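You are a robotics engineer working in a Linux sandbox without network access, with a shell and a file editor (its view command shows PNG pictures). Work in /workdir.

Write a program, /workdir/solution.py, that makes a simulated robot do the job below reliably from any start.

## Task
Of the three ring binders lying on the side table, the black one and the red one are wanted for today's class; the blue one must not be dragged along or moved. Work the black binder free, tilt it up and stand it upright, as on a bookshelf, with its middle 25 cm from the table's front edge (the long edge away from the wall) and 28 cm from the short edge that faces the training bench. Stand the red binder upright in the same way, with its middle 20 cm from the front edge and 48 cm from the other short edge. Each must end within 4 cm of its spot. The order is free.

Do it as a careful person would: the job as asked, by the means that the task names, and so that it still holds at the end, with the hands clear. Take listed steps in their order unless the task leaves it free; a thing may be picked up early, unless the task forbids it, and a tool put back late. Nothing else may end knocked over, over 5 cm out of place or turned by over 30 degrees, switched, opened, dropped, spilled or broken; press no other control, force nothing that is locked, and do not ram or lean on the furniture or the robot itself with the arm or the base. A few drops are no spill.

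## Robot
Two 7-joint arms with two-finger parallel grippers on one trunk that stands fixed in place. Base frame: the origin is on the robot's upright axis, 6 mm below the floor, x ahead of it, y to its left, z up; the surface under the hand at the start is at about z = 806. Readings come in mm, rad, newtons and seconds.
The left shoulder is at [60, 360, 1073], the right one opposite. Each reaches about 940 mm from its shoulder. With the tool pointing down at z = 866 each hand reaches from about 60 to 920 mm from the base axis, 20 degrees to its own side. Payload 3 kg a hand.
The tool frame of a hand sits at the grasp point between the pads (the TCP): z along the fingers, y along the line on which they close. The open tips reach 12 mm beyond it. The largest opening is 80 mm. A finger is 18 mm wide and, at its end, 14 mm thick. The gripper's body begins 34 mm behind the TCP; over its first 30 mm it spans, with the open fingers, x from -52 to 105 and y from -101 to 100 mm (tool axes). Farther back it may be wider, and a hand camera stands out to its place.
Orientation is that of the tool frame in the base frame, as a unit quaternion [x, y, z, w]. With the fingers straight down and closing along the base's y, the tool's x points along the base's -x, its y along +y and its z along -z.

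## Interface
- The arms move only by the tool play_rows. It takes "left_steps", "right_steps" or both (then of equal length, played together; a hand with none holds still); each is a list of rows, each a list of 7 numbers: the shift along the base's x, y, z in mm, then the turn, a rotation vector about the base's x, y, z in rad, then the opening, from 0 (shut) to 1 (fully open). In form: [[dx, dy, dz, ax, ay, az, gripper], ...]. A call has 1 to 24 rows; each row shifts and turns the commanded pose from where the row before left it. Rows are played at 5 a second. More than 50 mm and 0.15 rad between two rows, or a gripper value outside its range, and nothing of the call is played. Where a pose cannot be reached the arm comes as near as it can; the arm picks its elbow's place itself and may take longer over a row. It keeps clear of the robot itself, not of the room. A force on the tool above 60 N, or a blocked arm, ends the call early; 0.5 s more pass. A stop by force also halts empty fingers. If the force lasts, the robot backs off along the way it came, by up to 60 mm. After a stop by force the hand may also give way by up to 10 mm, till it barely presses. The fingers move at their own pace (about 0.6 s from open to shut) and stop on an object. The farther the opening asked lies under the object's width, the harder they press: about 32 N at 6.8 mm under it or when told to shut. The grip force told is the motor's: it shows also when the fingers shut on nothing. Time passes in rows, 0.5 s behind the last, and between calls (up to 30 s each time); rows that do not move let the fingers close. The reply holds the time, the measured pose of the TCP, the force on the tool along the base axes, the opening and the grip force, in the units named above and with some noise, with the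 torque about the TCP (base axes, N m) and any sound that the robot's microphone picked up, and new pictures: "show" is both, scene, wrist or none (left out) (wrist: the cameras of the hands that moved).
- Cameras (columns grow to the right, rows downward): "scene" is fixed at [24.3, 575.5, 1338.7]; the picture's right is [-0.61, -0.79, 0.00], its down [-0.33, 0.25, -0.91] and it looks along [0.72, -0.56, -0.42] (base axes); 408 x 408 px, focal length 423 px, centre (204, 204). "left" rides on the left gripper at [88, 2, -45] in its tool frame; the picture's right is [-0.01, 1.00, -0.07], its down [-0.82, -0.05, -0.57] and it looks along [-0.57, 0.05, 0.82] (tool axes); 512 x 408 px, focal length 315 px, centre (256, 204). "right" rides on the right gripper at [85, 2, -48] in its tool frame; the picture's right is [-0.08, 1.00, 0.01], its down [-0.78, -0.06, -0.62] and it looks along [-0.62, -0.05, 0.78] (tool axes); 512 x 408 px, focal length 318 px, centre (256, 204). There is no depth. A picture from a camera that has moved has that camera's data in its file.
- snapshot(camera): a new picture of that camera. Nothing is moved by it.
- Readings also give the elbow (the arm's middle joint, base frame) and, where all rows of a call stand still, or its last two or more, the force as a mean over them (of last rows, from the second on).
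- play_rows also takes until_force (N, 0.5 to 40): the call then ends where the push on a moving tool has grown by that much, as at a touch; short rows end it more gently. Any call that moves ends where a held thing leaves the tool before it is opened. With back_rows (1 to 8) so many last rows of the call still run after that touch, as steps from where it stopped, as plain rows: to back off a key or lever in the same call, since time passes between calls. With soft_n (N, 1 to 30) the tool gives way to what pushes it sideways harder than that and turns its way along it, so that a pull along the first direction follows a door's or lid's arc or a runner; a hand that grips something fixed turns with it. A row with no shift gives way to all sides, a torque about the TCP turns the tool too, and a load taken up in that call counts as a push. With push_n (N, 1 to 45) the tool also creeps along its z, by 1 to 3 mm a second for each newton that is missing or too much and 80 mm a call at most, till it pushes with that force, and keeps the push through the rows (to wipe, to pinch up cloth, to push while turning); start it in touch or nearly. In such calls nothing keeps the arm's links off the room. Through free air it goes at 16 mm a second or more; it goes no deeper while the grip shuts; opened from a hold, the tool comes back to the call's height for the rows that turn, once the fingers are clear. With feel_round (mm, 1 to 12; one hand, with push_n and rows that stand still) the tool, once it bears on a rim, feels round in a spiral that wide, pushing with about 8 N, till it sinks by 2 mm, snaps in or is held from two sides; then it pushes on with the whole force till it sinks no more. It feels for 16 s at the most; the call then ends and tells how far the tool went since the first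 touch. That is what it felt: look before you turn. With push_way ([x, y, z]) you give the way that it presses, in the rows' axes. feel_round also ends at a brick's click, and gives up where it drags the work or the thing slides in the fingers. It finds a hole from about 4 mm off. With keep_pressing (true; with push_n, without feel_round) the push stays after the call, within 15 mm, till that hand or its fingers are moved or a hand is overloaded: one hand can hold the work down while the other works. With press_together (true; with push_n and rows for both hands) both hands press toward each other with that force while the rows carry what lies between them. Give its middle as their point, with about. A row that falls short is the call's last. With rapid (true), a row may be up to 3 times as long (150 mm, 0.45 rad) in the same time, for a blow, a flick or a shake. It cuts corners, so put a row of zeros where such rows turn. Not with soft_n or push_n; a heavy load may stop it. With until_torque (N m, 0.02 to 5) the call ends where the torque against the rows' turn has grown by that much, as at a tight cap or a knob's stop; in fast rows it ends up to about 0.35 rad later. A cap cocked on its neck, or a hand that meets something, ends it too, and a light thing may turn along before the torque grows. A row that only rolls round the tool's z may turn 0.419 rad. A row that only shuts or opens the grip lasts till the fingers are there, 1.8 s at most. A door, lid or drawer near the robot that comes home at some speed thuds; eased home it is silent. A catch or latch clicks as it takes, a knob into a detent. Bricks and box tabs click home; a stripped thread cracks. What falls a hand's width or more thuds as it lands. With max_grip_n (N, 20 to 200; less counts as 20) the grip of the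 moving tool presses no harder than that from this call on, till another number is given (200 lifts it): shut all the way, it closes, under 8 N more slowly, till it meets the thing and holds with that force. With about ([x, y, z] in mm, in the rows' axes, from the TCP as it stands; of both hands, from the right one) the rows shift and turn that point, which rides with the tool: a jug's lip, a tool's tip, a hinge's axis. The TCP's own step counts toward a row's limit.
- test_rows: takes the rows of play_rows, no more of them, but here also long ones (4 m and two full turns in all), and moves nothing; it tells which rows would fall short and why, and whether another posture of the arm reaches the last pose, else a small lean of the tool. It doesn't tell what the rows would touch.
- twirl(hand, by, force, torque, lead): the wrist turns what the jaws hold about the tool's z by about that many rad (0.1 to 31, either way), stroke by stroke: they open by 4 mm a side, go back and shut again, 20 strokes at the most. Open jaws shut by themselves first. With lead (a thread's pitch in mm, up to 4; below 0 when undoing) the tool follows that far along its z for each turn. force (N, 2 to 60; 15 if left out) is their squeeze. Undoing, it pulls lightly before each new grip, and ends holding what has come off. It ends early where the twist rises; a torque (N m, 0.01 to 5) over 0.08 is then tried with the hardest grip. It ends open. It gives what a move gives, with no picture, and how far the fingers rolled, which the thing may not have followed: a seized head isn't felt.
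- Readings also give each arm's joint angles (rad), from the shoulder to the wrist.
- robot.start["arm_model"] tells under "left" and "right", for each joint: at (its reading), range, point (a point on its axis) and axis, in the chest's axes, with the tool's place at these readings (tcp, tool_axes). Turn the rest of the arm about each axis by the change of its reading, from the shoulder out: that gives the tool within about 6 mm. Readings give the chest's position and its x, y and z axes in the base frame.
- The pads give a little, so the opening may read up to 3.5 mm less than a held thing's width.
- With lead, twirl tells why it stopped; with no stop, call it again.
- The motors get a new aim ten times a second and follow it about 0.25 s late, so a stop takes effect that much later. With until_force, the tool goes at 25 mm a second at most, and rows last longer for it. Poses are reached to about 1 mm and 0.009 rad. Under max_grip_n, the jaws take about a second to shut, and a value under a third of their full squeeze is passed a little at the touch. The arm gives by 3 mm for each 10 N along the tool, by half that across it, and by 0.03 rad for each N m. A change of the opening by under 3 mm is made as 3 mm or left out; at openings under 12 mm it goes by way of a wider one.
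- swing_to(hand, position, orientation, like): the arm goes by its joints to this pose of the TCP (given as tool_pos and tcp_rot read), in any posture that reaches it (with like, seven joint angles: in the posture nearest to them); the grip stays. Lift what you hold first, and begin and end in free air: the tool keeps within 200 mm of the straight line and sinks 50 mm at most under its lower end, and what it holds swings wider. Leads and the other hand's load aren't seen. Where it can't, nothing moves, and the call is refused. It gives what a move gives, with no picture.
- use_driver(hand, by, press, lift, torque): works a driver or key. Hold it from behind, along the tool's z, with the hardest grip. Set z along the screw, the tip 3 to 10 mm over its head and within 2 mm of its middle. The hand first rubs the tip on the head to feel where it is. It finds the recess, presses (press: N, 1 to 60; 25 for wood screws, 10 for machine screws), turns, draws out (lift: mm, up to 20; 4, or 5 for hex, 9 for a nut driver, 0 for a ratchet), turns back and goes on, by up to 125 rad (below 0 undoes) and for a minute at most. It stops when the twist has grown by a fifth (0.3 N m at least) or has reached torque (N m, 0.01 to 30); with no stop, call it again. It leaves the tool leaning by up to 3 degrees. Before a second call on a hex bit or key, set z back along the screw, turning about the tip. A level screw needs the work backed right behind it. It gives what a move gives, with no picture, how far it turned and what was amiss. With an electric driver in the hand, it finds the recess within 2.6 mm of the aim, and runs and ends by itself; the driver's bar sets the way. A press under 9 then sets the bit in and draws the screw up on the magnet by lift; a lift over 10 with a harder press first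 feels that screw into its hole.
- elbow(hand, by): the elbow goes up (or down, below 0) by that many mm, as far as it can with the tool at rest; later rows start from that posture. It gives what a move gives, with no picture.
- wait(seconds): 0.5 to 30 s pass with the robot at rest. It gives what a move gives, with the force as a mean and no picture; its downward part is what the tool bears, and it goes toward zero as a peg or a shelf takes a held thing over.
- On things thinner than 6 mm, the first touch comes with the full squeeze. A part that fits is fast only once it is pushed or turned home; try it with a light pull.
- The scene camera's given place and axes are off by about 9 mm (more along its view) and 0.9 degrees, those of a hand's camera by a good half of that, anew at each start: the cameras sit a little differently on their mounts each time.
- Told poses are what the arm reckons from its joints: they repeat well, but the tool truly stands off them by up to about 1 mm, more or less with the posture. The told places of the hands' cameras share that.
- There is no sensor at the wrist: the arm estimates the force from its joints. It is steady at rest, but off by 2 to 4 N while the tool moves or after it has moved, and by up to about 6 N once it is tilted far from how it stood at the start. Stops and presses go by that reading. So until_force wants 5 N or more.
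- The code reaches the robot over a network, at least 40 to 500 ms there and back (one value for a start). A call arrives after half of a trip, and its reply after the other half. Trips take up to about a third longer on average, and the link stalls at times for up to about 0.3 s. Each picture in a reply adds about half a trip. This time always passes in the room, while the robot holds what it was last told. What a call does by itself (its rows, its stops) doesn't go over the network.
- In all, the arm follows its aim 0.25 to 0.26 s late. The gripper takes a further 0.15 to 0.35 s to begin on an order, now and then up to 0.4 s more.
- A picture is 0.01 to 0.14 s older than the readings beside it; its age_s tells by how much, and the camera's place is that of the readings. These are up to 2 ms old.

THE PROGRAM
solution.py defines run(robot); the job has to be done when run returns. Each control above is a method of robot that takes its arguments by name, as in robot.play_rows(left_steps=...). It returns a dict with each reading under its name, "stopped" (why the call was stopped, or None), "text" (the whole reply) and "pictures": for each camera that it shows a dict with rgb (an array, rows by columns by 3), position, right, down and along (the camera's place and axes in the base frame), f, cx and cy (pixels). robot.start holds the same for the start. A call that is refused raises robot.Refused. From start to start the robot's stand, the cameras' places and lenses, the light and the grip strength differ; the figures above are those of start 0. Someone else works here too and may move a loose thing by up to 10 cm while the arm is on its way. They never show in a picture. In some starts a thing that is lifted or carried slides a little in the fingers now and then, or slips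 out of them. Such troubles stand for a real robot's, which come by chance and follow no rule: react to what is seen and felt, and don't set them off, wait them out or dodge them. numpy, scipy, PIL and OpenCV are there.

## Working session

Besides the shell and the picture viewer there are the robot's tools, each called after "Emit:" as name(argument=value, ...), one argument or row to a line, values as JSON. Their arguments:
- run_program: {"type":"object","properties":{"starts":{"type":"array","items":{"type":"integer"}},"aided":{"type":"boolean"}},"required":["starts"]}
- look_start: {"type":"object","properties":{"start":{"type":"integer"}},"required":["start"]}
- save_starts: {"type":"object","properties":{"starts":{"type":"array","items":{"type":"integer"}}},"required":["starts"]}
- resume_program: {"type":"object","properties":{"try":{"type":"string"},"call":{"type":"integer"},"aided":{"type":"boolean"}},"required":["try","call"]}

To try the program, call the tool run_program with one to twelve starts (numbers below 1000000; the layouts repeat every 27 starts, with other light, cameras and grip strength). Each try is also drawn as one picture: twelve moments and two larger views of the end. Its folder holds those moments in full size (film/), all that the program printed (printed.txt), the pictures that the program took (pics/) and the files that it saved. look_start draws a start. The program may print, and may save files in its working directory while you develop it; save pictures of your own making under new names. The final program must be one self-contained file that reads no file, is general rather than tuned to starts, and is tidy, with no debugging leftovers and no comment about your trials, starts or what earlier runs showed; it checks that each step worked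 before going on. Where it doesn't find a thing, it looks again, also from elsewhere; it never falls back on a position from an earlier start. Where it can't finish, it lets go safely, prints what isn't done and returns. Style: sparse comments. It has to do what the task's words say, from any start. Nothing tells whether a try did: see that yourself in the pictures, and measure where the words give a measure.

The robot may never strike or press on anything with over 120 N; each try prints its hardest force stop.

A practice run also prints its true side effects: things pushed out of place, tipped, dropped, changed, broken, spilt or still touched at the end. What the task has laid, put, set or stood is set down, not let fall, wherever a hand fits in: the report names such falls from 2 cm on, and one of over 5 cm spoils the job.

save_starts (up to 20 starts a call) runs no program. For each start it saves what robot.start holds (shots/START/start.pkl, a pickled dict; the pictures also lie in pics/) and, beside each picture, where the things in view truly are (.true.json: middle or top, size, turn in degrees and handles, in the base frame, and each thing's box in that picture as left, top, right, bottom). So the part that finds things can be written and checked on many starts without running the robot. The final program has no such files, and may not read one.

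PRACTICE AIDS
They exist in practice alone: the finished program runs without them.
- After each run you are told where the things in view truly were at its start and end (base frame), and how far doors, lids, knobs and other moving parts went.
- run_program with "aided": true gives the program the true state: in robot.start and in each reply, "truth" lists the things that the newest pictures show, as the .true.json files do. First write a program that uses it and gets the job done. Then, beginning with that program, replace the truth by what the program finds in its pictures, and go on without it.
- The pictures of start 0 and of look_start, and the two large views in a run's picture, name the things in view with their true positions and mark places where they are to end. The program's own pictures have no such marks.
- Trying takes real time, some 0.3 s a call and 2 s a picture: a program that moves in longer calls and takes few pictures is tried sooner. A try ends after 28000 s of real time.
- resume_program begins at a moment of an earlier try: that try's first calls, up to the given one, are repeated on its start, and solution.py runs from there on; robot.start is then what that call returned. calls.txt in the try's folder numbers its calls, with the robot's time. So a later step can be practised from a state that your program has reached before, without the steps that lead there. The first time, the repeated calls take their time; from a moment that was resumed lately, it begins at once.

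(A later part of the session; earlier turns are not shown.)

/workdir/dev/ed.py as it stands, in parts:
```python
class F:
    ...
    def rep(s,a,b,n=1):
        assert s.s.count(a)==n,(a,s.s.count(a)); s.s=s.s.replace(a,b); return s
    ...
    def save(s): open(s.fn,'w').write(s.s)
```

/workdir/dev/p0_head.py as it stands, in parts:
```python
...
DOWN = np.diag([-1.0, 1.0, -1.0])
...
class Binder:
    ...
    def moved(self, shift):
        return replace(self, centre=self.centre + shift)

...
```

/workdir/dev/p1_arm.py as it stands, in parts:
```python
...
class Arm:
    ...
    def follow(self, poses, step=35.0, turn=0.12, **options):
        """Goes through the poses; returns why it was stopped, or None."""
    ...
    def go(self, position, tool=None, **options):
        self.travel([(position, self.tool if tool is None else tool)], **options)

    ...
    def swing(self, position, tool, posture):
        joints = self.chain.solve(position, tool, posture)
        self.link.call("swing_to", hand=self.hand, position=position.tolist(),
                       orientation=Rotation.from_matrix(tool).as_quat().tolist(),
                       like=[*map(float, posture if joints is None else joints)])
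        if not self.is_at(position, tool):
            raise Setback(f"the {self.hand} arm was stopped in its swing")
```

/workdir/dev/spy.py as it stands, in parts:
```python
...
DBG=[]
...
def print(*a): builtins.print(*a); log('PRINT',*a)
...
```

```bash
cd /workdir/dev; cat p2_see.py
```

```text
COLOURS = ("black", "red", "blue")
A4_BINDER = np.array([318.0, 285.0, 78.0])
SIZE_SPREAD = np.array([12.0, 12.0, 3.5])
TABLE_HEIGHT_GUESS = 800.0
LIKELY, SURE = 0.48, 0.76
LYING, STANDING = np.eye(3), upright(Y)

# Top end, foot, open edge, spine, back cover, front cover; corners anticlockwise from outside.
FACES = np.array([[0, 1, 3, 2], [4, 6, 7, 5], [0, 4, 5, 1], [2, 3, 7, 6], [0, 2, 6, 4], [1, 5, 7, 3]])
SPINE, COVERS = 3, (4, 5)
FACE_OF = {(face[k - 1], face[k]): index for index, face in enumerate(FACES) for k in range(4)}
EDGES = [(a, b, face, FACE_OF[b, a]) for (a, b), face in FACE_OF.items() if a < b]


def ramp(value, zero, one):
    return np.clip((value - zero) / (one - zero), 0, 1)


def sample(image, pixels):
    columns = np.clip(np.rint(pixels[..., 0]), 0, image.shape[1] - 1).astype(int)
    rows = np.clip(np.rint(pixels[..., 1]), 0, image.shape[0] - 1).astype(int)
    return image[rows, columns]


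def profile(image, pixels):
    return cv2.remap(image, pixels.astype(np.float32), None, cv2.INTER_LINEAR, borderMode=cv2.BORDER_REPLICATE)


def facing(corners, eye):
    a, b, c = (corners[..., FACES[:, k], :] for k in range(3))
    return np.sum(np.cross(b - a, c - a) * (eye - a), axis=-1) > 0


def meets(box, points, rays):
    start, rays = (points - box.centre) @ box.axes, rays @ box.axes + 1e-9
    low, high = (-box.size / 2 - start) / rays, (box.size / 2 - start) / rays
    return np.maximum(np.minimum(low, high).max(1), 0.025) < np.minimum(np.maximum(low, high).min(1), 1)


def screened(points, eye, binders):
    hidden = np.zeros(len(points), bool)
    for binder in binders:
        hidden |= meets(binder, points, eye - points)
    return hidden


class View:
    """A picture, white-balanced and sorted by the binders' colours, with the robot masked out."""

    def __init__(self, camera, picture, mounts, spheres):
        self.camera, self.mounts = camera, mounts
        self.told_eye = np.array(picture["position"], float)
        self.told_axes = np.column_stack([picture["right"], picture["down"], picture["along"]])
        self.focal, self.middle = picture["f"], np.array([picture["cx"], picture["cy"]]) - 0.5
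        rgb = cv2.GaussianBlur(np.asarray(picture["rgb"], np.float32), (0, 0), 0.8)
        self.extent = np.array(rgb.shape[1::-1])
        self.free = self.unmasked(spheres)

        pixels = rgb[self.free][::7]
        shade = pixels.min(1)
        low, high = np.percentile(shade, [60, 92])
        self.rgb = rgb / np.maximum(np.median(pixels[(shade >= low) & (shade <= high)], axis=0), 1)
        r, g, b = np.moveaxis(self.rgb, 2, 0)
        red = ramp((r - np.maximum(g, (g + b) / 2)) / (np.minimum(r, 0.9) + 0.12), 0.22, 0.36)
        blue = ramp((b - np.maximum(r, (r + g) / 2)) / (np.minimum(b, 0.9) + 0.12), 0.2, 0.32)
        black = ramp(self.rgb.max(2), 0.56, 0.42) * (1 - red) * (1 - blue)
        self.colour = {"black": black, "red": red, "blue": blue}
        self.vivid = np.maximum(red, blue)
        self.bare = ndimage.minimum_filter((self.vivid < 0.6) & (self.rgb.max(2) > 0.38) & self.free, 9)

    def unmasked(self, spheres):
        grid = np.stack(np.meshgrid(*(np.arange(1.5, size, 4) for size in self.extent)), axis=-1)
        rays = np.dstack([(grid - self.middle) / self.focal, np.ones(grid.shape[:2])]) @ self.told_axes.T
        rays /= np.linalg.norm(rays, axis=2, keepdims=True)
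        offsets = spheres[:, :3] - self.told_eye
        tangent = np.sum(offsets ** 2, axis=1) - spheres[:, 3] ** 2
        hit = (rays @ offsets[tangent > 0].T > np.sqrt(tangent[tangent > 0])).any(2)
        return cv2.resize(hit.astype(np.uint8), tuple(self.extent.tolist()), interpolation=cv2.INTER_NEAREST) == 0

    @property
    def eye(self):
        return self.told_eye + self.told_axes @ self.mounts[self.camera][:3]

    def project(self, points):
        local = (points - self.eye) @ (self.told_axes @ rot(self.mounts[self.camera][3:]))
        depth = np.maximum(local[..., 2], 20)
        return local[..., :2] / depth[..., None] * self.focal + self.middle, depth

    def shows(self, pixels):
        return ((pixels > 1) & (pixels < self.extent - 2)).all(-1) & sample(self.free, pixels)

    def row_sums(self, name):
        """Running sums of the evidence for a binder, for faces with paper or a label and for covers."""
        own = self.colour[name]
        plain = (1 - self.vivid) * ramp(self.rgb.max(2), 0.45, 0.85)
        other = sum(self.colour[n] for n in ("red", "blue") if n != name)
        maps = [own - 0.15 * plain - 0.5 * other, own - plain - 0.6 * other]
        return [np.cumsum(np.pad((m * self.free)[1:-1, 1:-1], 1), axis=1) for m in maps]

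    def evidence(self, sums, corners):
        """The evidence inside the outline of each candidate wedge, by Green's theorem."""
        pixels, depth = self.project(corners)
        front = facing(corners, self.eye)
        steps = ((np.arange(10) + 0.5) / 10)[:, None]
        total = np.zeros(len(corners))
        for a, b, left, right in EDGES:
            run = pixels[:, b] - pixels[:, a] + 1e-6
            ends = np.sort(np.clip(([0, self.extent[1] - 1] - pixels[:, a, 1:]) / run[:, 1:], 0, 1), axis=1)
            start, run = pixels[:, a] + run * ends[:, :1], run * (ends[:, 1:] - ends[:, :1])
            along = start[:, None] + run[:, None] * steps
            for face, sign in ((left, -1), (right, 1)):
                seen = front[:, face]
                total[seen] += sign * run[seen, 1] * sample(sums[face in COVERS], along[seen]).mean(1)
        return total * (depth.min(1) > 40) * (500 / self.focal) ** 2

    def find_edge(self, points, direction, inside, reach, name=None):
        """Seeks a colour step across a model edge. Gives which points have one, its pixel and its normal."""
        pixels, depth = self.project(points)
        tangent = self.project(points + unit(direction))[0] - pixels
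        normal = tangent[:, ::-1] * [1, -1] / (np.linalg.norm(tangent, axis=1, keepdims=True) + 1e-9)
        normal *= np.sign(np.sum(normal * (pixels - self.project(inside)[0]), axis=1, keepdims=True))
        width = np.clip(reach * self.focal / np.median(depth), 3, 30)
        offsets = np.arange(-width - 3, width + 3.1, 0.5)
        line = pixels[:, None] + normal[:, None] * offsets[:, None]
        rgb = profile(self.rgb, line)
        strength = ndimage.gaussian_filter1d(np.linalg.norm(rgb[:, 8:-4] - rgb[:, 4:-8], axis=2), 1, axis=1)
        score = strength * (strength >= ndimage.maximum_filter1d(strength, 5, axis=1))
        score[:, [0, -1]] = 0
        if name:
            own, beyond = (profile(self.colour[name], line + normal[:, None] * k) for k in (0, 2))
            leaving = own[:, :-12] - np.minimum(own, beyond)[:, 12:]
            if name == "black":
                # Gloss can turn it grey; it still stays darker than the table, and colourless.
                vivid, light = profile(self.vivid, line), rgb.sum(2)
                darker = ramp(light[:, 12:] / (light[:, :-12] + 0.3), 1.05, 1.25)
                leaving = np.maximum(leaving, 0.45 * (np.maximum(darker, vivid[:, 12:]) - vivid[:, :-12]))
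            score *= ramp(leaving, 0.15, 0.6)
        score *= np.exp(-0.7 * (offsets[6:-6] / width) ** 2)
        found = (score.max(1) > 0.03) & self.shows(line).all(1)
        # Light bleeds into the dark binders by most of a pixel.
        target = pixels + normal * (offsets[6:-6][score.argmax(1), None] + (0.7 if name else 0))
        return found, target[found], normal[found]


def table_marks(view, table, reach):
    """Edge measurements of the table's front edge and ends, as (view, model points, pixels, normals)."""
    marks = []
    parts, depths = np.linspace(0.01, 0.99, 70), np.linspace(15, 300, 16)
    edges = [(np.c_[0 * parts, parts], table.along)] + [(np.c_[depths, 0 * depths + k], table.inward) for k in (0, 1)]
    for places, direction in edges:
        places = places[sample(view.bare, view.project(table.at(places))[0])]
        if len(places):
            found, pixels, normals = view.find_edge(table.at(places), direction, table.at([200, 0.5]), reach)
            marks.append((view, places[found], pixels, normals))
    return marks


def binder_marks(view, name, binder, others, reach):
    """Edge measurements of a binder's outline and covers, and how many were sought."""
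    corners, marks, sought = binder.corners, [], 0
    front = facing(corners, view.eye)
    for a, b, *faces in EDGES:
        seen = [face for face in faces if front[face]]
        if not seen or max(faces) < SPINE or (len(seen) == 2 and SPINE in faces and max(faces) > SPINE):
            continue
        count = int(np.linalg.norm(corners[b] - corners[a]) / 18)
        parts = CORNERS[a] + (CORNERS[b] - CORNERS[a]) * ((np.arange(count) + 0.5) / count)[:, None]
        points = binder.at(parts)
        parts = parts[view.shows(view.project(points)[0]) & ~screened(points, view.eye, others)]
        if len(parts):
            inside = corners[FACES[max(seen)]].mean(0)
            found, pixels, normals = view.find_edge(binder.at(parts), corners[b] - corners[a], inside, reach, name)
            marks.append((view, parts[found], pixels, normals))
            sought += len(parts)
    return marks, sought


def likeness(views, name, binder, others):
    """How well the label and the paper block show along the sides where this pose has them."""
    lengthwise, through = np.meshgrid(np.linspace(-0.45, 0.45, 25), np.linspace(-0.36, 0.36, 7))
    paper, label = lengthwise < 0.28, np.abs(lengthwise + 0.125) < 0.255
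    total = 0.0
    for view in views:
        for face, expected in ((0, 0.5 * paper), (1, 0.5 * paper), (SPINE, label)):
            if not facing(binder.corners, view.eye)[face]:
                continue
            parts = np.dstack([lengthwise, lengthwise, through]).reshape(-1, 3)
            parts[:, face // 2] = face % 2 - 0.5
            points = binder.at(parts)
            pixels = view.project(points)[0]
            seen = (view.shows(pixels) & ~screened(points, view.eye, others)).reshape(through.shape)
            light = np.log(sample(view.rgb, pixels).min(1) + 0.08).reshape(through.shape)
            light -= np.sum(light * seen, axis=1, keepdims=True) / np.maximum(seen.sum(1, keepdims=True), 1)
            slant = abs(unit(view.eye - points.mean(0)) @ binder.axes[:, face // 2])
            total += slant * np.sum(seen * expected * light)
    return total


def search_binder(views, name, size, table):
    """Lying and standing poses whose outline covers the binder's colour in all views, the best first."""
    sums = [view.row_sums(name) for view in views]

    def axes_of(poses, base):
        turn = Rotation.from_rotvec(poses[:, 5:6] * Z) * Rotation.from_rotvec(poses[:, 3:6] * [1, 1, 0])
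        return turn.as_matrix() @ base

    def rate(poses, base):
        corners = poses[:, None, :3] + (CORNERS * size) @ axes_of(poses, base).transpose(0, 2, 1)
        areas = np.array([view.evidence(s, corners) for view, s in zip(views, sums)])
        return np.sum(areas / np.sqrt(np.abs(areas) + 3e4), axis=0) - 100 * np.sum(poses[:, 3:5] ** 2, axis=1)

    places = np.array([table.point(depth, along) for depth in np.arange(10, 420, 40)
                       for along in np.arange(table.right, table.left, 40)])
    seeds = []
    for base, layer in product((LYING, STANDING), (0, 0.95)):
        middle = Z * (np.abs(base[2]) @ size * 0.49 + layer * size[2] - 3)
        poses = np.vstack([np.c_[places + middle, np.tile([0, 0, yaw], (len(places), 1))]
                           for yaw in table.yaw + np.arange(8) * np.pi / 8])
        scores = rate(poses, base)
        for _ in range(5):
            seed = poses[scores.argmax()]
            seeds.append((scores.max(), seed, base, layer))
            apart = np.hypot(np.linalg.norm(poses[:, :3] - seed[:3], axis=1), 260 * np.sin(poses[:, 5] - seed[5]))
            scores[apart < 220] = -np.inf

    random = np.random.default_rng(0)
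    results = []
    for _, best, base, layer in sorted(seeds, key=lambda seed: -seed[0])[:14]:
        spread = np.array([20, 20, 3 + 4 * layer, 0.01 + 0.03 * layer, 0.005 + 0.02 * layer, 0.13])
        for _ in range(10):
            trials = best + random.normal(size=(120, 6)) * spread
            best, spread = trials[np.argsort(rate(trials, base))[-10:]].mean(0), spread * 0.8
        results.append((rate(best[None], base)[0], Binder(best[:3], axes_of(best[None], base)[0], size)))
    return [binder for _, binder in sorted(results, key=lambda result: -result[0])]


def search_table(views):
    """The table's front edge and ends from one view of each end, or None if an end does not show."""
    smooth = {end: cv2.GaussianBlur(view.rgb, (0, 0), 1.2) for end, view in views.items()}

    def contrast(end, points, across, anywhere=False):
        view = views[end]
        pixels = [view.project(points + across * offset)[0] for offset in (-12, -4, 4, 12)]
        seen = np.all([view.shows(p) & (sample(view.bare, p) | anywhere) for p in pixels[::3]], axis=0)
        a, b, c, d = (sample(smooth[end], p) for p in pixels)
        step = np.minimum(np.linalg.norm(c - b, axis=-1), np.linalg.norm(d - a, axis=-1))
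        return seen * step ** 2 / (step ** 2 + 0.08 ** 2)

    fronts, alongs = np.arange(400, 780, 3.0), np.arange(-1100, 1300, 3.0)
    lines = []
    for yaw in np.radians(np.arange(-15, 15.1, 0.5)):
        inward, along = rot(Z * yaw).T[:2]
        points = fronts[:, None, None] * inward + alongs[::8, None] * along + Z * TABLE_HEIGHT_GUESS
        total = sum(np.sqrt(contrast(end, points, inward).sum(1)) for end in views)
        lines.append((total.max(), yaw, fronts[total.argmax()]))
    _, yaw, front = max(lines)
    table = Table(TABLE_HEIGHT_GUESS, yaw, front, 0.0, 0.0)

    edge, depths = table.point(0, alongs[:, None]), np.arange(15, 300, 12)[:, None]
    for end, sign in SIDE.items():
        rim = np.max([contrast(end, edge + table.inward * off, table.inward) for off in (-8, -4, 0, 4, 8)], axis=0)
        rim = ndimage.uniform_filter1d(rim, 35)
        side = contrast(end, edge[:, None] + depths * table.inward, table.along, anywhere=True).mean(1)
        even = ramp(np.roll(ndimage.uniform_filter1d(side, 35), 24 * sign), 0.6, 0.1)
        score = side ** 2 * even * (np.roll(rim, 20 * sign) - 0.3 * np.roll(rim, -20 * sign)) * (alongs * sign > 250)
        DBG.append((round(score.max(),2), round(score[np.abs(alongs-alongs[score.argmax()])>20].max(),2)))
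        if score.max() < 0.04:
            return None
        setattr(table, end, alongs[score.argmax()])
    return table


class World:
    """What is known of the table and the binders, and how the cameras truly sit on their mounts."""

    def __init__(self):
        self.mounts = {camera: np.zeros(6) for camera in ("left", "right", "scene")}
        self.size = A4_BINDER
        self.table = None
        self.binders = {}

    def others(self, name):
        return [binder for other, binder in self.binders.items() if other != name]

    def survey(self, views):
        """Finds the binders and calibrates on them; tells whether all were found."""
        self.size, self.binders = A4_BINDER, {}
        for name in COLOURS:
            if not self.locate(views, name):
                return False
            for reach in (14, 9, 6):
                self.fit(views, list(self.binders), reach, resize=True, calibrate=True)
        return True

    def locate(self, views, name):
        """Seeks a binder afresh; tells whether it was found."""
        before, size, first = self.binders.pop(name, None), self.size, not self.binders

        def refined(binder, reaches):
            self.binders[name], self.size = binder, binder.size
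            for reach in reaches[:-1]:
                self.orient(views, name, before)
                self.fit(views, [name], reach, resize=first)
                if self.size[1] > self.size[0]:
                    self.size, binder = self.size[[1, 0, 2]], self.binders[name]
                    self.binders[name] = Binder(binder.centre, binder.axes @ rot(Z * np.pi / 2), self.size)
            return self.agreement(views, name, reaches[-1]), self.binders[name]

        options = search_binder(views, name, size, self.table) + [before] * (before is not None)
        for reaches, count in (((20,), 6), ((26, 18, 12), 3), ((12, 9, 9 if first else 6), 1)):
            rated = sorted((refined(binder, reaches) for binder in options), key=lambda result: -result[0])
            options = [binder for _, binder in rated[:count]]
            DBG.append((name,','.join('%d'%(100*r[0]) for r in rated[:4]))) if count<4 else 0
        found = rated[0][0] > LIKELY
        self.binders[name], self.size = (options[0], options[0].size) if found or not before else (before, size)
        return found

    def track(self, views, name):
        """Follows a binder from where it is thought to be; tells whether it is there."""
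        before = self.binders[name]
        for reach in (20, 14, 9, 6):
            self.fit(views, [name], reach)
        if self.agreement(views, name, 5) > SURE:
            return True
        self.binders[name] = before
        return False

    def has_moved(self, views, name, margin):
        """Tells whether a binder shows better by that margin somewhere else than where it is thought to be."""
        before, there = self.binders[name], self.agreement(views, name, 7)
        if there > SURE or not self.locate(views, name):
            return False
        shift = np.linalg.norm(self.binders[name].corners[:, None] - before.corners, axis=2).min(1).mean()
        gain = self.agreement(views, name, 7) - there
        self.binders[name] = before
        return shift > 9 and gain > margin

    def orient(self, views, name, before):
        """Picks, of the four poses with much the same outline, the one that looks right."""
        binder = self.binders[name]
        options = [replace(binder, axes=binder.axes @ rot(axis * np.pi)) for axis in (0 * X, X, Y, Z)]
        options = [option for option in options if option.axes[2, 0] < 0.7]
        scores = [likeness(views, name, option, self.others(name))
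                  + (0 if before is None else np.trace(option.axes.T @ before.axes)) for option in options]
        self.binders[name] = options[np.argmax(scores)]

    def agreement(self, views, name, reach):
        """The share of a binder's edges that show where they are thought to be."""
        found = sought = 0
        for view in views:
            marks, count = binder_marks(view, name, self.binders[name], self.others(name), reach)
            found, sought = found + sum(len(mark[1]) for mark in marks), sought + count
        return found / max(sought, 30)

    def fit(self, views, names, reach, resize=False, calibrate=False):
        """Moves binders onto the edges seen; to calibrate, also the table and the cameras' mounts."""
        binders, table, marks = dict(self.binders), self.table, []
        soles = {n: CORNERS[np.argsort(binders[n].corners[:, 2])[:4]] for n in names}
        grounded = [n for n in names if binders[n].at(soles[n])[:, 2].max() < table.height + 40]
        for view in views:
            far = calibrate and view.camera == "scene"
            found = {n: binder_marks(view, n, binders[n], self.others(n), reach * (1 + far))[0] for n in names}
            if calibrate and grounded and not far and table.depth(view.eye) > -150:
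                found["table"] = table_marks(view, table, reach)
            marks += [(name, view, *(np.vstack(part) for part in list(zip(*some))[1:]))
                      for name, some in found.items() if some]
        spread = {camera: np.repeat([3.5, 0.006], 3) * (2 if camera == "scene" else 1) for camera in self.mounts}
        cuts = np.cumsum([6 * len(names), 3 * resize, 18 * calibrate, calibrate])

        def residuals(x):
            changes, size, mounts, height, outline = np.split(x, cuts)
            if resize:
                self.size = A4_BINDER + size * SIZE_SPREAD
            if calibrate:
                for camera, mount in zip(self.mounts, mounts.reshape(-1, 6)):
                    self.mounts[camera] = mount * spread[camera]
                self.table = Table(TABLE_HEIGHT_GUESS + height[0] * 10, table.yaw + outline[0] / 500,
                                   *(outline[1:] + [table.front, table.right, table.left]))
            for name, change in zip(names, changes.reshape(-1, 6)):
                start = binders[name]
                self.binders[name] = Binder(start.centre + change[:3], rot(change[3:] / 200) @ start.axes, self.size)
            things = dict(self.binders, table=self.table)
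            misses = np.concatenate([np.sum((view.project(things[name].at(parts))[0] - pixels) * normals, axis=1)
                                     for name, view, parts, pixels, normals in marks] + [[0]])
            rests = [self.binders[n].at(soles[n])[:, 2] - self.table.height for n in grounded]
            rests = [rest if calibrate else rest - 0.85 * rest.mean() for rest in rests]
            scale = reach / 6
            robust = np.sign(misses) * scale * np.sqrt(np.log1p((misses / scale) ** 2))
            return np.concatenate([robust / 2, changes / 20, size, mounts, height, outline / 20, *rests])

        start = [np.zeros(6 * len(names))] + [(self.size - A4_BINDER) / SIZE_SPREAD] * resize
        if calibrate:
            start += [self.mounts[camera] / spread[camera] for camera in self.mounts]
            start += [[(table.height - TABLE_HEIGHT_GUESS) / 10, 0, 0, 0, 0]]
        residuals(least_squares(residuals, np.concatenate(start), max_nfev=12, x_scale=5).x)
```

```bash
cd /workdir/dev; cat p3_job.py; cat spy.py
```

```text
# Viewpoints of the left camera: its place, what it looks at, the hand's turn. The right one mirrors them.
VIEWS = {
    "end": ((550, 590, 1300), (690, 640, 800), 0.0),
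    "outer end": ((480, 680, 1400), (680, 760, 800), 0.2),
    "flank": ((620, 520, 1250), (650, 80, 850), -1.2),
    "front": ((300, 170, 1220), (620, 60, 850), 0.0),
    "park": ((370, 470, 1330), (700, 170, 880), -0.5),
    "high": ((440, 190, 1420), (720, 200, 880), 0.0),
    "aside": ((520, 600, 1400), (750, 280, 880), -0.8),
}
MIRROR_Y = 50.0

# Per hand: the side of the binder that its camera is on (1: the spine's), and its lean toward
# the binder's open edge, which adds reach once the spine faces the robot.
GRIPS = {"right": (-1, np.radians(15)), "left": (1, np.radians(5))}
GRIP_DEPTH = 21.0
LEVEL_POSTURE = {"right": [0.5, 0.3, 0.45, 2.4, -1.8, 1.5, 1.2], "left": [0.6, 0.3, 0.3, 2.6, -2.3, 1.4, 1.6]}
HOOK_POSTURE = [0.2, 0.6, 0.0, 1.0, 0.0, 2.0, -2.4]
ENTRY_PITCH = np.radians(14)
TILT_FREE = np.radians(40)
CLEARANCE = 22.0
NEAR_ENOUGH, TOO_FAR = 22.0, 36.0


class Hold:
    """How a hand takes a binder by its top end, across the covers."""

    def __init__(self, binder, arm):
        camera_side, lean = GRIPS[arm.hand]
        self.arm = arm
        self.upper = -1 if binder.axes[2, 2] < -0.5 else 1
        self.near = np.sign((arm.chain.shoulder - binder.centre) @ binder.axes)
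        self.lead = self.near[2] if binder.standing else self.upper
        fingers, closing = np.array([np.cos(lean), -np.sin(lean), 0]), Z * camera_side * self.upper
        self.tool = np.column_stack([np.cross(closing, fingers), closing, fingers])
        self.end = binder.size * [-0.5, 0, TAPER / 4]
        self.width = binder.size[2] * (1 - TAPER / 2)

    def pose(self, binder, depth=GRIP_DEPTH):
        return binder.centre + binder.axes @ (self.end + X * depth), binder.axes @ self.tool

    def slanted(self, binder, depth, gap, pitch):
        """The pose with the leading fingertip that far in from the end and that far off its cover."""
        turn = rot(Y * pitch * self.lead)
        tip = self.end + X * depth + Z * self.lead * (self.width / 2 + gap)
        tcp = tip - turn @ (self.tool[:, 2] * TIP + Z * self.lead * OPENING / 2)
        return binder.centre + binder.axes @ tcp, binder.axes @ turn @ self.tool

    def entry(self, binder):
        """The jaws barely clear the covers, so one fingertip lands first and the other swings in."""
        steps = ((-25, 7, ENTRY_PITCH), (10, 7, ENTRY_PITCH), (10, 0.5, ENTRY_PITCH), (10, 0.5, 0))
        poses = [self.slanted(binder, *step) for step in steps] + [self.pose(binder, 0), self.pose(binder)]
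        return [self.arm.nearer(*pose, binder.axes[:, 1] * self.near[1] * 80) for pose in poses]


def tilted(binder, angle):
    """The binder with its top end raised about its foot."""
    upper = np.sign(binder.axes[2, 2])
    return binder.turned(rot(binder.axes[:, 1] * angle * upper), binder.at([0.5, 0, -0.45 * upper]))


def at_height(binder, bottom):
    return binder.moved(Z * (bottom - binder.bottom))


def between(a, b, part, turn_part):
    return replace(a, centre=a.centre + (b.centre - a.centre) * part, axes=blend(a.axes, b.axes, turn_part))


def room(binder, others):
    """The gap between a standing binder's foot and the nearest of the others."""
    outline = binder.at([[0.4, across, cover] for across in np.linspace(-0.5, 0.5, 30) for cover in (-0.45, 0.5)])
    return min(other.distance(outline).min() for other in others)


class Job:
    def __init__(self, robot):
        self.link = Link(robot)
        self.arms = {hand: Arm(self.link, hand) for hand in SIDE}
        self.world = World()
        self.seen = set()
        self.alarms = 0
        # How far off its spot each binder may be left; nothing counts before a hand has set it down.
        self.allowed = dict.fromkeys(SPOTS, 0.0)

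    def other_arm(self, arm):
        return self.arms["left" if arm.hand == "right" else "right"]

    def pictures(self, *cameras):
        spheres = np.vstack([arm.spheres() for arm in self.arms.values()])
        return [View(camera, self.link.call("snapshot", camera=camera)["pictures"][camera], self.world.mounts, spheres)
                for camera in cameras]

    def view_pose(self, arm, view):
        eye, target, turn = VIEWS[view]
        eye, target = (np.multiply(point, [1, arm.side, 1]) + Y * MIRROR_Y for point in (eye, target))
        return arm.aimed(eye, target, rot(Z * turn * arm.side) @ DOWN)

    def look_from(self, view):
        for arm in self.arms.values():
            if not arm.is_at(*self.view_pose(arm, view)):
                arm.follow([self.view_pose(arm, view)], step=45)
        return self.pictures("left", "right")

    def park(self, arm):
        position, tool = self.view_pose(arm, "park")
        if arm.is_at(position, tool):
            return
        clear = max([binder.top for binder in self.world.binders.values()] + [1050]) + 70
        if arm.position[2] < clear:
            arm.follow([arm.nearer(level(arm.position) + Z * clear, arm.tool)], step=25)
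        arm.swing(position, tool, arm.chain.rest)
        if arm.opening < 1:
            arm.grip(1.0)

    def park_both(self):
        for arm in self.arms.values():
            self.park(arm)

    def survey(self):
        world = self.world
        for end, *others in (("end", "flank", "front"), ("outer end", "aside", "high"), ("end", "flank", "park")):
            views = self.look_from(end)
            world.table = search_table({view.camera: view for view in views})
            if world.table is not None:
                for view in others:
                    views += self.look_from(view)
                self.park_both()
                if world.survey(views + self.pictures("scene")):
                    self.seen = set(COLOURS)
                    return
        raise Setback("the table's ends or the three binders were not found")

    def look_over(self):
        """Clears the hands away and finds the binders again."""
        self.seen = set()
        self.park_both()
        views = self.pictures("scene")
        for view in ("park", "high", "aside"):
            views += self.look_from(view)
            for name in COLOURS:
                if name not in self.seen and (self.world.track(views, name) or self.world.locate(views, name)):
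                    self.seen.add(name)
            if self.seen >= set(SPOTS):
                break
        self.park_both()

    def confirm(self, name, arm):
        """Checks that nobody has moved the binder; alarms in a row need ever stronger evidence."""
        views = self.pictures("scene", self.other_arm(arm).hand)
        if self.world.has_moved(views, name, 0.13 * (1 + self.alarms)):
            self.alarms += 1
            raise Setback(f"the {name} binder has moved")

    def touch(self, name, arm, place):
        """Sets the shut fingers on a lying binder's cover, and corrects its height by that."""
        binder = self.world.binders[name]
        point, normal = binder.on_cover(place), binder.cover_normal
        arm.opening = 0.0
        arm.travel([(point + Z * 170, DOWN), (point + Z * 35, DOWN)], step=40)
        for _ in range(3):
            felt = arm.feel(point + Z * (TIP - 16) - arm.position)
            error = (arm.position - Z * TIP - point) @ normal
            if not felt or error < 10:
                break
        if not felt or abs(error) > 12:
            raise Setback(f"the {name} binder's cover was not felt where it was seen")
        self.world.binders[name] = binder.moved(normal * error)

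    def pull_needed(self, name):
        """How far the binder has to come forward for a finger to fit under its end."""
        table, others = self.world.table, self.world.others(name)
        for pull in np.arange(0, 400, 4.0):
            binder = self.world.binders[name].moved(-table.inward * pull)
            finger = np.array([binder.at([-0.5, 0, 0]) + binder.axes @ [depth, aside, 0] - Z * (binder.size[2] / 2 + 15)
                               for depth in (0, GRIP_DEPTH + TIP) for aside in (-30, 0, 30)])
            if table.depth(finger).max() < -9 and all(other.distance(finger).min() > 9 for other in others):
                return pull
        raise Setback(f"the {name} binder lies too far back")

    def hook_pose(self, name):
        """An arm and its pose with the open fingers hanging behind the binder's far end, or None."""
        binder = self.world.binders[name]
        ahead, up = binder.axes[:, 0], binder.cover_normal
        frame = np.column_stack([ahead, np.cross(up, ahead), up])
        crowded = any(other.standing for other in self.world.others(name))
        for lean in np.radians(np.arange(10, 46, 3)):
            tool = frame @ rot(-Y * lean) @ rot(Z * np.pi) @ DOWN
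            position = binder.on_cover(0.5) + ahead * (12 + 15 * np.tan(lean)) - up * 15 - tool @ [-9, 0, TIP]
            for hand in [SPOTS[name][0]] if crowded else SIDE:
                if all(self.arms[hand].chain.reaches(position + Z * lift, tool) for lift in (0, 35)):
                    return self.arms[hand], position, tool
        return None

    def work_free(self, name):
        """Draws a lying binder toward the robot till its top end hangs free."""
        pull = -self.world.table.inward * (self.pull_needed(name) + 9)
        hook = self.hook_pose(name)
        if hook:
            arm, position, tool = hook
            arm.swing(*arm.nearer(position + Z * 130 - X * 40, tool), HOOK_POSTURE)
            arm.go(position + Z * 35, tool, step=25)
            self.confirm(name, arm)
            if arm.feel(-Z * 35, force=10):
                arm.go(arm.position + Z * 4)
            arm.feel(pull + unit(pull) * 12, force=30, step=5)
            arm.follow([(arm.position - unit(pull) * 6, tool), (arm.position + Z * 45, tool)], step=15)
        else:
            arm = self.arms[SPOTS[name][0]]
            self.touch(name, arm, -0.2)
            arm.play([[0] * 7] * 4 + [[*map(float, pull / 20), 0, 0, 0, 0]] * 20, push_n=22)
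            arm.go(arm.position + Z * 40)

    def approach(self, name, arm, hold):
        binder = self.world.binders[name]
        arm.opening = 1.0
        if binder.standing:
            poses = [arm.nearer(*hold.slanted(binder, -50, 7, ENTRY_PITCH))]
            arm.swing(*arm.nearer(*hold.slanted(binder, -100, 7, ENTRY_PITCH)), arm.chain.rest)
        else:
            arm.travel([(arm.position + Z * 40, DOWN), (arm.position + Z * 220 - X * 90, DOWN)])
            poses = [hold.slanted(binder, -30, 60, np.radians(22))]
            arm.swing(*hold.slanted(binder, -5, 170, np.radians(32)), LEVEL_POSTURE[arm.hand])
        self.confirm(name, arm)
        arm.travel(poses + hold.entry(binder)[:1], step=25)
        self.confirm(name, arm)

    def take(self, name, arm, hold):
        poses = hold.entry(self.world.binders[name])[1:]
        if arm.follow(poses, step=5, turn=0.05, until_force=25) or not arm.is_at(*poses[-1]):
            raise Setback(f"the fingers did not get round the {name} binder")
        arm.grip(0.0)
        if abs(arm.reading("width") - hold.width) > 8:
            raise Setback(f"the fingers missed the {name} binder")
        self.confirm(name, arm)

    def goal(self, name, hold):
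        """The binder on its spot, shifted a little if it would brush against another one."""
        table, others = self.world.table, self.world.others(name)
        binder = replace(self.world.binders[name], centre=table.spot(name), axes=upright(-table.inward * hold.upper))
        binder = at_height(binder, table.height)

        def cost(shift):
            gap = room(binder.moved(table.along * shift), others)
            return max(0, 21 - gap) ** 2 + 20 * max(0, 8 - gap) ** 2 + shift ** 4 / 1000

        return binder.moved(table.along * min(range(-34, 35), key=cost))

    def route(self, name, arm, hold):
        """The binder's poses: tilted up on its foot, then carried upright to just above its spot."""
        table, binder, others = self.world.table, self.world.binders[name], self.world.others(name)
        goal = self.goal(name, hold)

        def reachable(pose, bottom, most):
            pose = at_height(pose, bottom)
            position, tool = hold.pose(pose)
            return pose.moved(arm.nearer(position, tool, -table.inward * most)[0] - position)

        stood, away = binder, table.along * arm.side * 15
        if not binder.standing:
            stood = replace(tilted(binder, np.pi / 2), axes=upright(unit(level(binder.axes[:, 1]))))
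            stood = stood.moved(away * 2 - table.inward * max(0, table.depth(stood.centre) - 140))
        carry = [between(stood, goal, part, min(1, 2 * part)) for part in np.linspace(0, 1, 13)]
        height = CLEARANCE + max([table.height] + [
            other.top for other in others if min(room(at_height(pose, table.height), [other]) for pose in carry) < 10])
        if height > table.height + 200:
            raise Setback(f"the {name} binder's way is blocked")
        carry = [reachable(pose, height, 150) for pose in carry]
        hover = reachable(goal, table.height + CLEARANCE, 22)

        tilt = []
        if not binder.standing:
            lift = Z * max(height - tilted(binder, TILT_FREE).bottom - 8, 0)
            tilt = [tilted(binder, TILT_FREE * k).moved(lift * k ** 2 + away * k) for k in np.linspace(0, 1, 8)]
            tilt += [reachable(between(tilt[-1], carry[0], k, k), height, 60) for k in np.linspace(0, 1, 9)[1:-1]]
        return tilt, carry + [at_height(carry[-1], hover.bottom), hover]

    def stand(self, name):
        arm, table = self.arms[SPOTS[name][0]], self.world.table
        hold = Hold(self.world.binders[name], arm)
        if self.world.binders[name].lying:
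            self.touch(name, arm, 0.03)
        tilt, carry = self.route(name, arm, hold)
        self.approach(name, arm, hold)
        tare = arm.load
        try:
            self.take(name, arm, hold)
            poses = [hold.pose(pose) for pose in tilt + carry]
            stopped = arm.follow(poses[:len(tilt) + 1], step=24) or arm.carry(poses[len(tilt) + 1:])
            reached = np.argmin([np.linalg.norm(position - arm.position) for position, _ in poses])
            binder = (tilt + carry)[reached].moved(arm.position - poses[reached][0])
            self.world.binders[name] = binder
            if stopped:
                arm.grip(0.0)
            if not arm.holding:
                raise Setback(f"the {name} binder slipped out")
            if binder.standing:
                tare = 0.0
                if arm.load > 1:
                    arm.feel(-Z * (binder.bottom - table.height + 25), force=9, step=2.5)
                self.world.binders[name] = at_height(binder, table.height)
                self.allowed[name] = np.clip(self.miss(name, carry[-1]) + 8, NEAR_ENOUGH, TOO_FAR)
            else:
                arm.follow(poses[reached::-1], step=20)
                self.world.binders[name] = tilt[0]
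            if stopped:
                raise Setback(f"the {name} binder did not get all the way: {stopped}")
        finally:
            arm.release(tare)

    def miss(self, name, binder):
        return np.linalg.norm(level(binder.centre - self.world.table.spot(name)))

    def placed(self, name, within):
        if name not in self.seen:
            return False
        binder = self.world.binders[name]
        on_table = binder.bottom < self.world.table.height + 15
        return binder.standing and on_table and self.miss(name, binder) < within

    def workable(self, name):
        if name not in self.seen:
            return False
        binder = self.world.binders[name]
        above = [binder.on_cover(along, across) + Z * 30 for along, across in product((-0.4, 0, 0.4), repeat=2)]
        if any(other.distance(np.array(above)).min() < 0 for other in self.world.others(name)):
            return False
        return binder.standing or (binder.lying and binder.axes[:, 0] @ self.world.table.inward > 0.6)

    def work(self):
        self.survey()
        turns = {name: 16 for name in SPOTS}
        while todo := [name for name in SPOTS
                       if turns[name] and self.workable(name) and not self.placed(name, self.allowed[name])]:
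            name = todo[0]
            turns[name] -= 1
            try:
                if self.world.binders[name].lying and self.pull_needed(name):
                    self.work_free(name)
                else:
                    self.stand(name)
                self.alarms = 0
            except Setback as setback:
                print(f"Looking again: {setback}.")
            self.look_over()


def run(robot):
    job = Job(robot)
    try:
        job.work()
    except Setback as setback:
        print(f"Stopping: {setback}.")
    for name in SPOTS:
        print(f"The {name} binder stands on its spot." if job.placed(name, TOO_FAR)
              else f"Not done: the {name} binder is not seen standing on its spot.")


import pickle, sys, builtins, time
DBG=[]
np.set_printoptions(precision=2,suppress=True,linewidth=200)
_log=open('log.txt','w')
def log(*a): builtins.print(*a,file=_log,flush=True)
def print(*a): builtins.print(*a); log('PRINT',*a)
_looks=[]; _truth={}
def _where():
    f=sys._getframe(2); names=[]
    while f and f.f_code.co_name!='run': names.append(f.f_code.co_name); f=f.f_back
    return '/'.join([n for n in names[::-1] if n not in('play','follow','travel','work','<listcomp>','w')][-3:])
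_call=Link.call
def call(s,control,**a):
    r=_call(s,control,**a)
    h=a.get('hand') or ('left' if 'left_steps' in a else 'right' if 'right_steps' in a else None)
    if h and control!='test_rows':
        log('  ',r['t'],h[0],_where(),r[h+'_tool_pos'],'f',r[h+'_wrist_force'],'w',r[h+'_width'],r[h+'_grip_force'],'q',np.array(r[h+'_joint angles']),(r['stopped'] or '')[:110])
        for l in r['text'].split('\n'):
            if any(w in l for w in('sound','short','thud','heard','reach')): log('      !',l[:200])
    return r
Link.call=call
_pictures=Job.pictures
def pictures(s,*cams):
    rec={'tag':_where(),'pics':{},'truth':[]}
    c0=s.link.call
    def c(control,**a):
        r=c0(control,**a); rec['pics'][a['camera']]=r['pictures'][a['camera']]
        if len(r.get('truth') or [])>len(rec['truth']): rec['truth']=r['truth']
        return r
    s.link.call=c; v=_pictures(s,*cams); del s.link.call
    W=s.world
    rec['readings']={k:v for k,v in s.link.readings.items() if k!='pictures'}
    rec['world']=(dict(W.mounts),W.size,W.table and dict(vars(W.table)),{n:dict(vars(b)) for n,b in W.binders.items() if b})
    _looks.append(rec)
    b=[x for x in rec['truth'] if 'binder' in x['name']]
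    log('LOOK',len(_looks)-1,rec['tag'],cams,s.link.readings['t'],[(x['centre'],x.get('yaw'),x.get('tilt')) for x in b])
    return v
Job.pictures=pictures
def _wrap(m):
    o=getattr(World,m)
    def w(s,views,name,*aa):
        DBG.clear(); a0=s.agreement(views,name,7) if s.binders.get(name) else 0
        r=o(s,views,name,*aa); b=s.binders.get(name)
        log('SEE',m,name,r,'%.2f'%a0,*(['-> %.2f'%s.agreement(views,name,7),b.centre.round(1),np.degrees(rotvec(b.axes)).round(1)] if b else []),[d[1] for d in DBG])
        return r
    setattr(World,m,w)
for _m in ('track','locate','has_moved'): _wrap(_m)
_touch=Job.touch
def touch(s,name,*a):
    b=s.world.binders[name]; _touch(s,name,*a); log('TOUCH',name,'%.1f'%(s.world.binders[name].centre-b.centre)[2],'size',b.size.round(1))
Job.touch=touch
_work=Job.work
def work(s):
    try: _work(s)
    finally:
        pickle.dump(_looks,open('looks.pkl','wb'))
        W=s.world
        if W.table: log('END',*[np.r_[W.table.spot(n)[:2],W.binders[n].centre[:2]].round(1).tolist() for n in SPOTS if W.binders.get(n)])
Job.work=work
```

```bash
cd /workdir/dev; cat ed.py; cat ev.py; mkdir -p bak; cp p0_head.py p1_arm.py p2_see.py p3_job.py spy.py bak/
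python3 - <<'E'
from ed import F
F('p3_job.py').rep("""            arm.go(arm.position + Z * 40)
""","""            arm.follow([(arm.position + Z * 40, DOWN)])
""").rep("""        arm.swing(position, tool, arm.chain.rest)
        if arm.opening < 1:""","""        try:
            arm.swing(position, tool, arm.chain.rest)
        except Setback:
            arm.follow([(position, tool)], step=25)
        if arm.opening < 1:""").save()
F('p2_see.py').rep("""        DBG.append((round(score.max(),2), round(score[np.abs(alongs-alongs[score.argmax()])>20].max(),2)))
""","").rep("""            DBG.append((name,','.join('%d'%(100*r[0]) for r in rated[:4]))) if count<4 else 0
""","").rep("pixels = rgb[self.free][::7]","pixels = rgb[self.free if self.free.any() else ~self.free][::7]").save()
E
cat > fin.sh <<'E'
cd /workdir/dev; cat p0_head.py p1_arm.py p2_see.py p3_job.py > ../solution.py; python3 -m py_compile ../solution.py
E
cat > shove.py <<'E'


# dev only: stand-in for a thing moved by someone else (the belief is put off instead of the thing)
_rng=[None]; _left={'black':1,'red':1}
def _shove(m):
    o=getattr(Job,m)
    def w(s,name,*a):
        if _rng[0] is None: _rng[0]=np.random.default_rng(int(s.world.table.front*1000))
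        r=_rng[0]
        if _left[name] and (m=='approach' or r.random()<0.4):
            _left[name]-=1
            ang=r.uniform(0,6.28); d=r.uniform(25,100)*np.array([np.cos(ang),np.sin(ang),0])
            s.world.binders[name]=s.world.binders[name].moved(d); print('SHOVE',m,name,d.round())
        return o(s,name,*a)
    setattr(Job,m,w)
for _m in ('work_free','stand','approach'): _shove(_m)
E
cat p0_head.py p1_arm.py p2_see.py p3_job.py spy.py shove.py > ../solution.py; python3 -m py_compile ../solution.py; ls /workdir /workdir/runs | head -40
```

```text
class F:
    def __init__(s,fn): s.fn=fn; s.s=open(fn).read()
    def rep(s,a,b,n=1):
        assert s.s.count(a)==n,(a,s.s.count(a)); s.s=s.s.replace(a,b); return s
    def between(s,a,b,new):
        i=s.s.index(a); j=s.s.index(b,i) if b else len(s.s); s.s=s.s[:i]+new+s.s[j:]; return s
    def save(s): open(s.fn,'w').write(s.s)
import sys,glob,json,re,numpy as np
G=json.load(open('/workdir/dev/goals.json'))
for p in sys.argv[1:]:
  for d in sorted(glob.glob(f'/workdir/runs/{p}_start*'),key=lambda d:int(d.split('start')[-1])):
    s=int(d.split('start')[-1]); t=open(d+'/log.txt').read(); o=[s]
    m=re.search(r'^END (\[.*?\]) (\[.*?\])',t,re.M)
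    if m:
        for e,(a,b) in zip(m.groups(),((-120,-470),(-170,270))):
            e=np.array(json.loads(e)); g=G.get(str(s%27))
            if g:
                y=np.radians(g[3]-180); R=np.array([[np.cos(y),-np.sin(y)],[np.sin(y),np.cos(y)]]); err=(e[2:]-g[:2])@R-[a,b]
            else: err=e[2:]-e[:2]; o.append('~')
            o.append('%2.0f(%3.0f,%3.0f)'%(np.linalg.norm(err),*err))
    o.append('touch '+','.join(re.findall(r'^TOUCH \w+ (\S+)',t,re.M)))
    ag=[float(x) for x in re.findall(r'^SEE (?:track|locate) \w+ True \S+ -> (\S+)',t,re.M)]
    hm=[float(x) for x in re.findall(r'^SEE has_moved \w+ False \S+ -> (\S+)',t,re.M)]
    o.append('ag %.2f hm %.2f'%(min(ag+[1]),min(hm+[1])))
    o.append('pulls %d'%len(re.findall('work_free/swing',t)))
    o+=re.findall(r'^SEE (locate \w+ False)',t,re.M)
    o+=[x[:70] for x in re.findall(r'^PRINT (.*)',t,re.M) if 'stands on' not in x]
    o+=sorted(set(x[:60] for x in re.findall(r'^      ! (.*)',t,re.M)))
    print(*o)
/workdir:
__pycache__
dev
pics
runs
shots
show.py
solution.py
start0

/workdir/runs:
003_start26
004_start26
005_start26
006_start26
007_start13
007_start5
007_start6
007_start7
008_start17
008_start20
008_start5
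008_start6
009_start0
009_start1
009_start10
009_start11
009_start12
009_start2
009_start20
009_start3
009_start4
009_start6
009_start8
009_start9
010_start27
010_start28
011_start29
011_start30
011_start31
```

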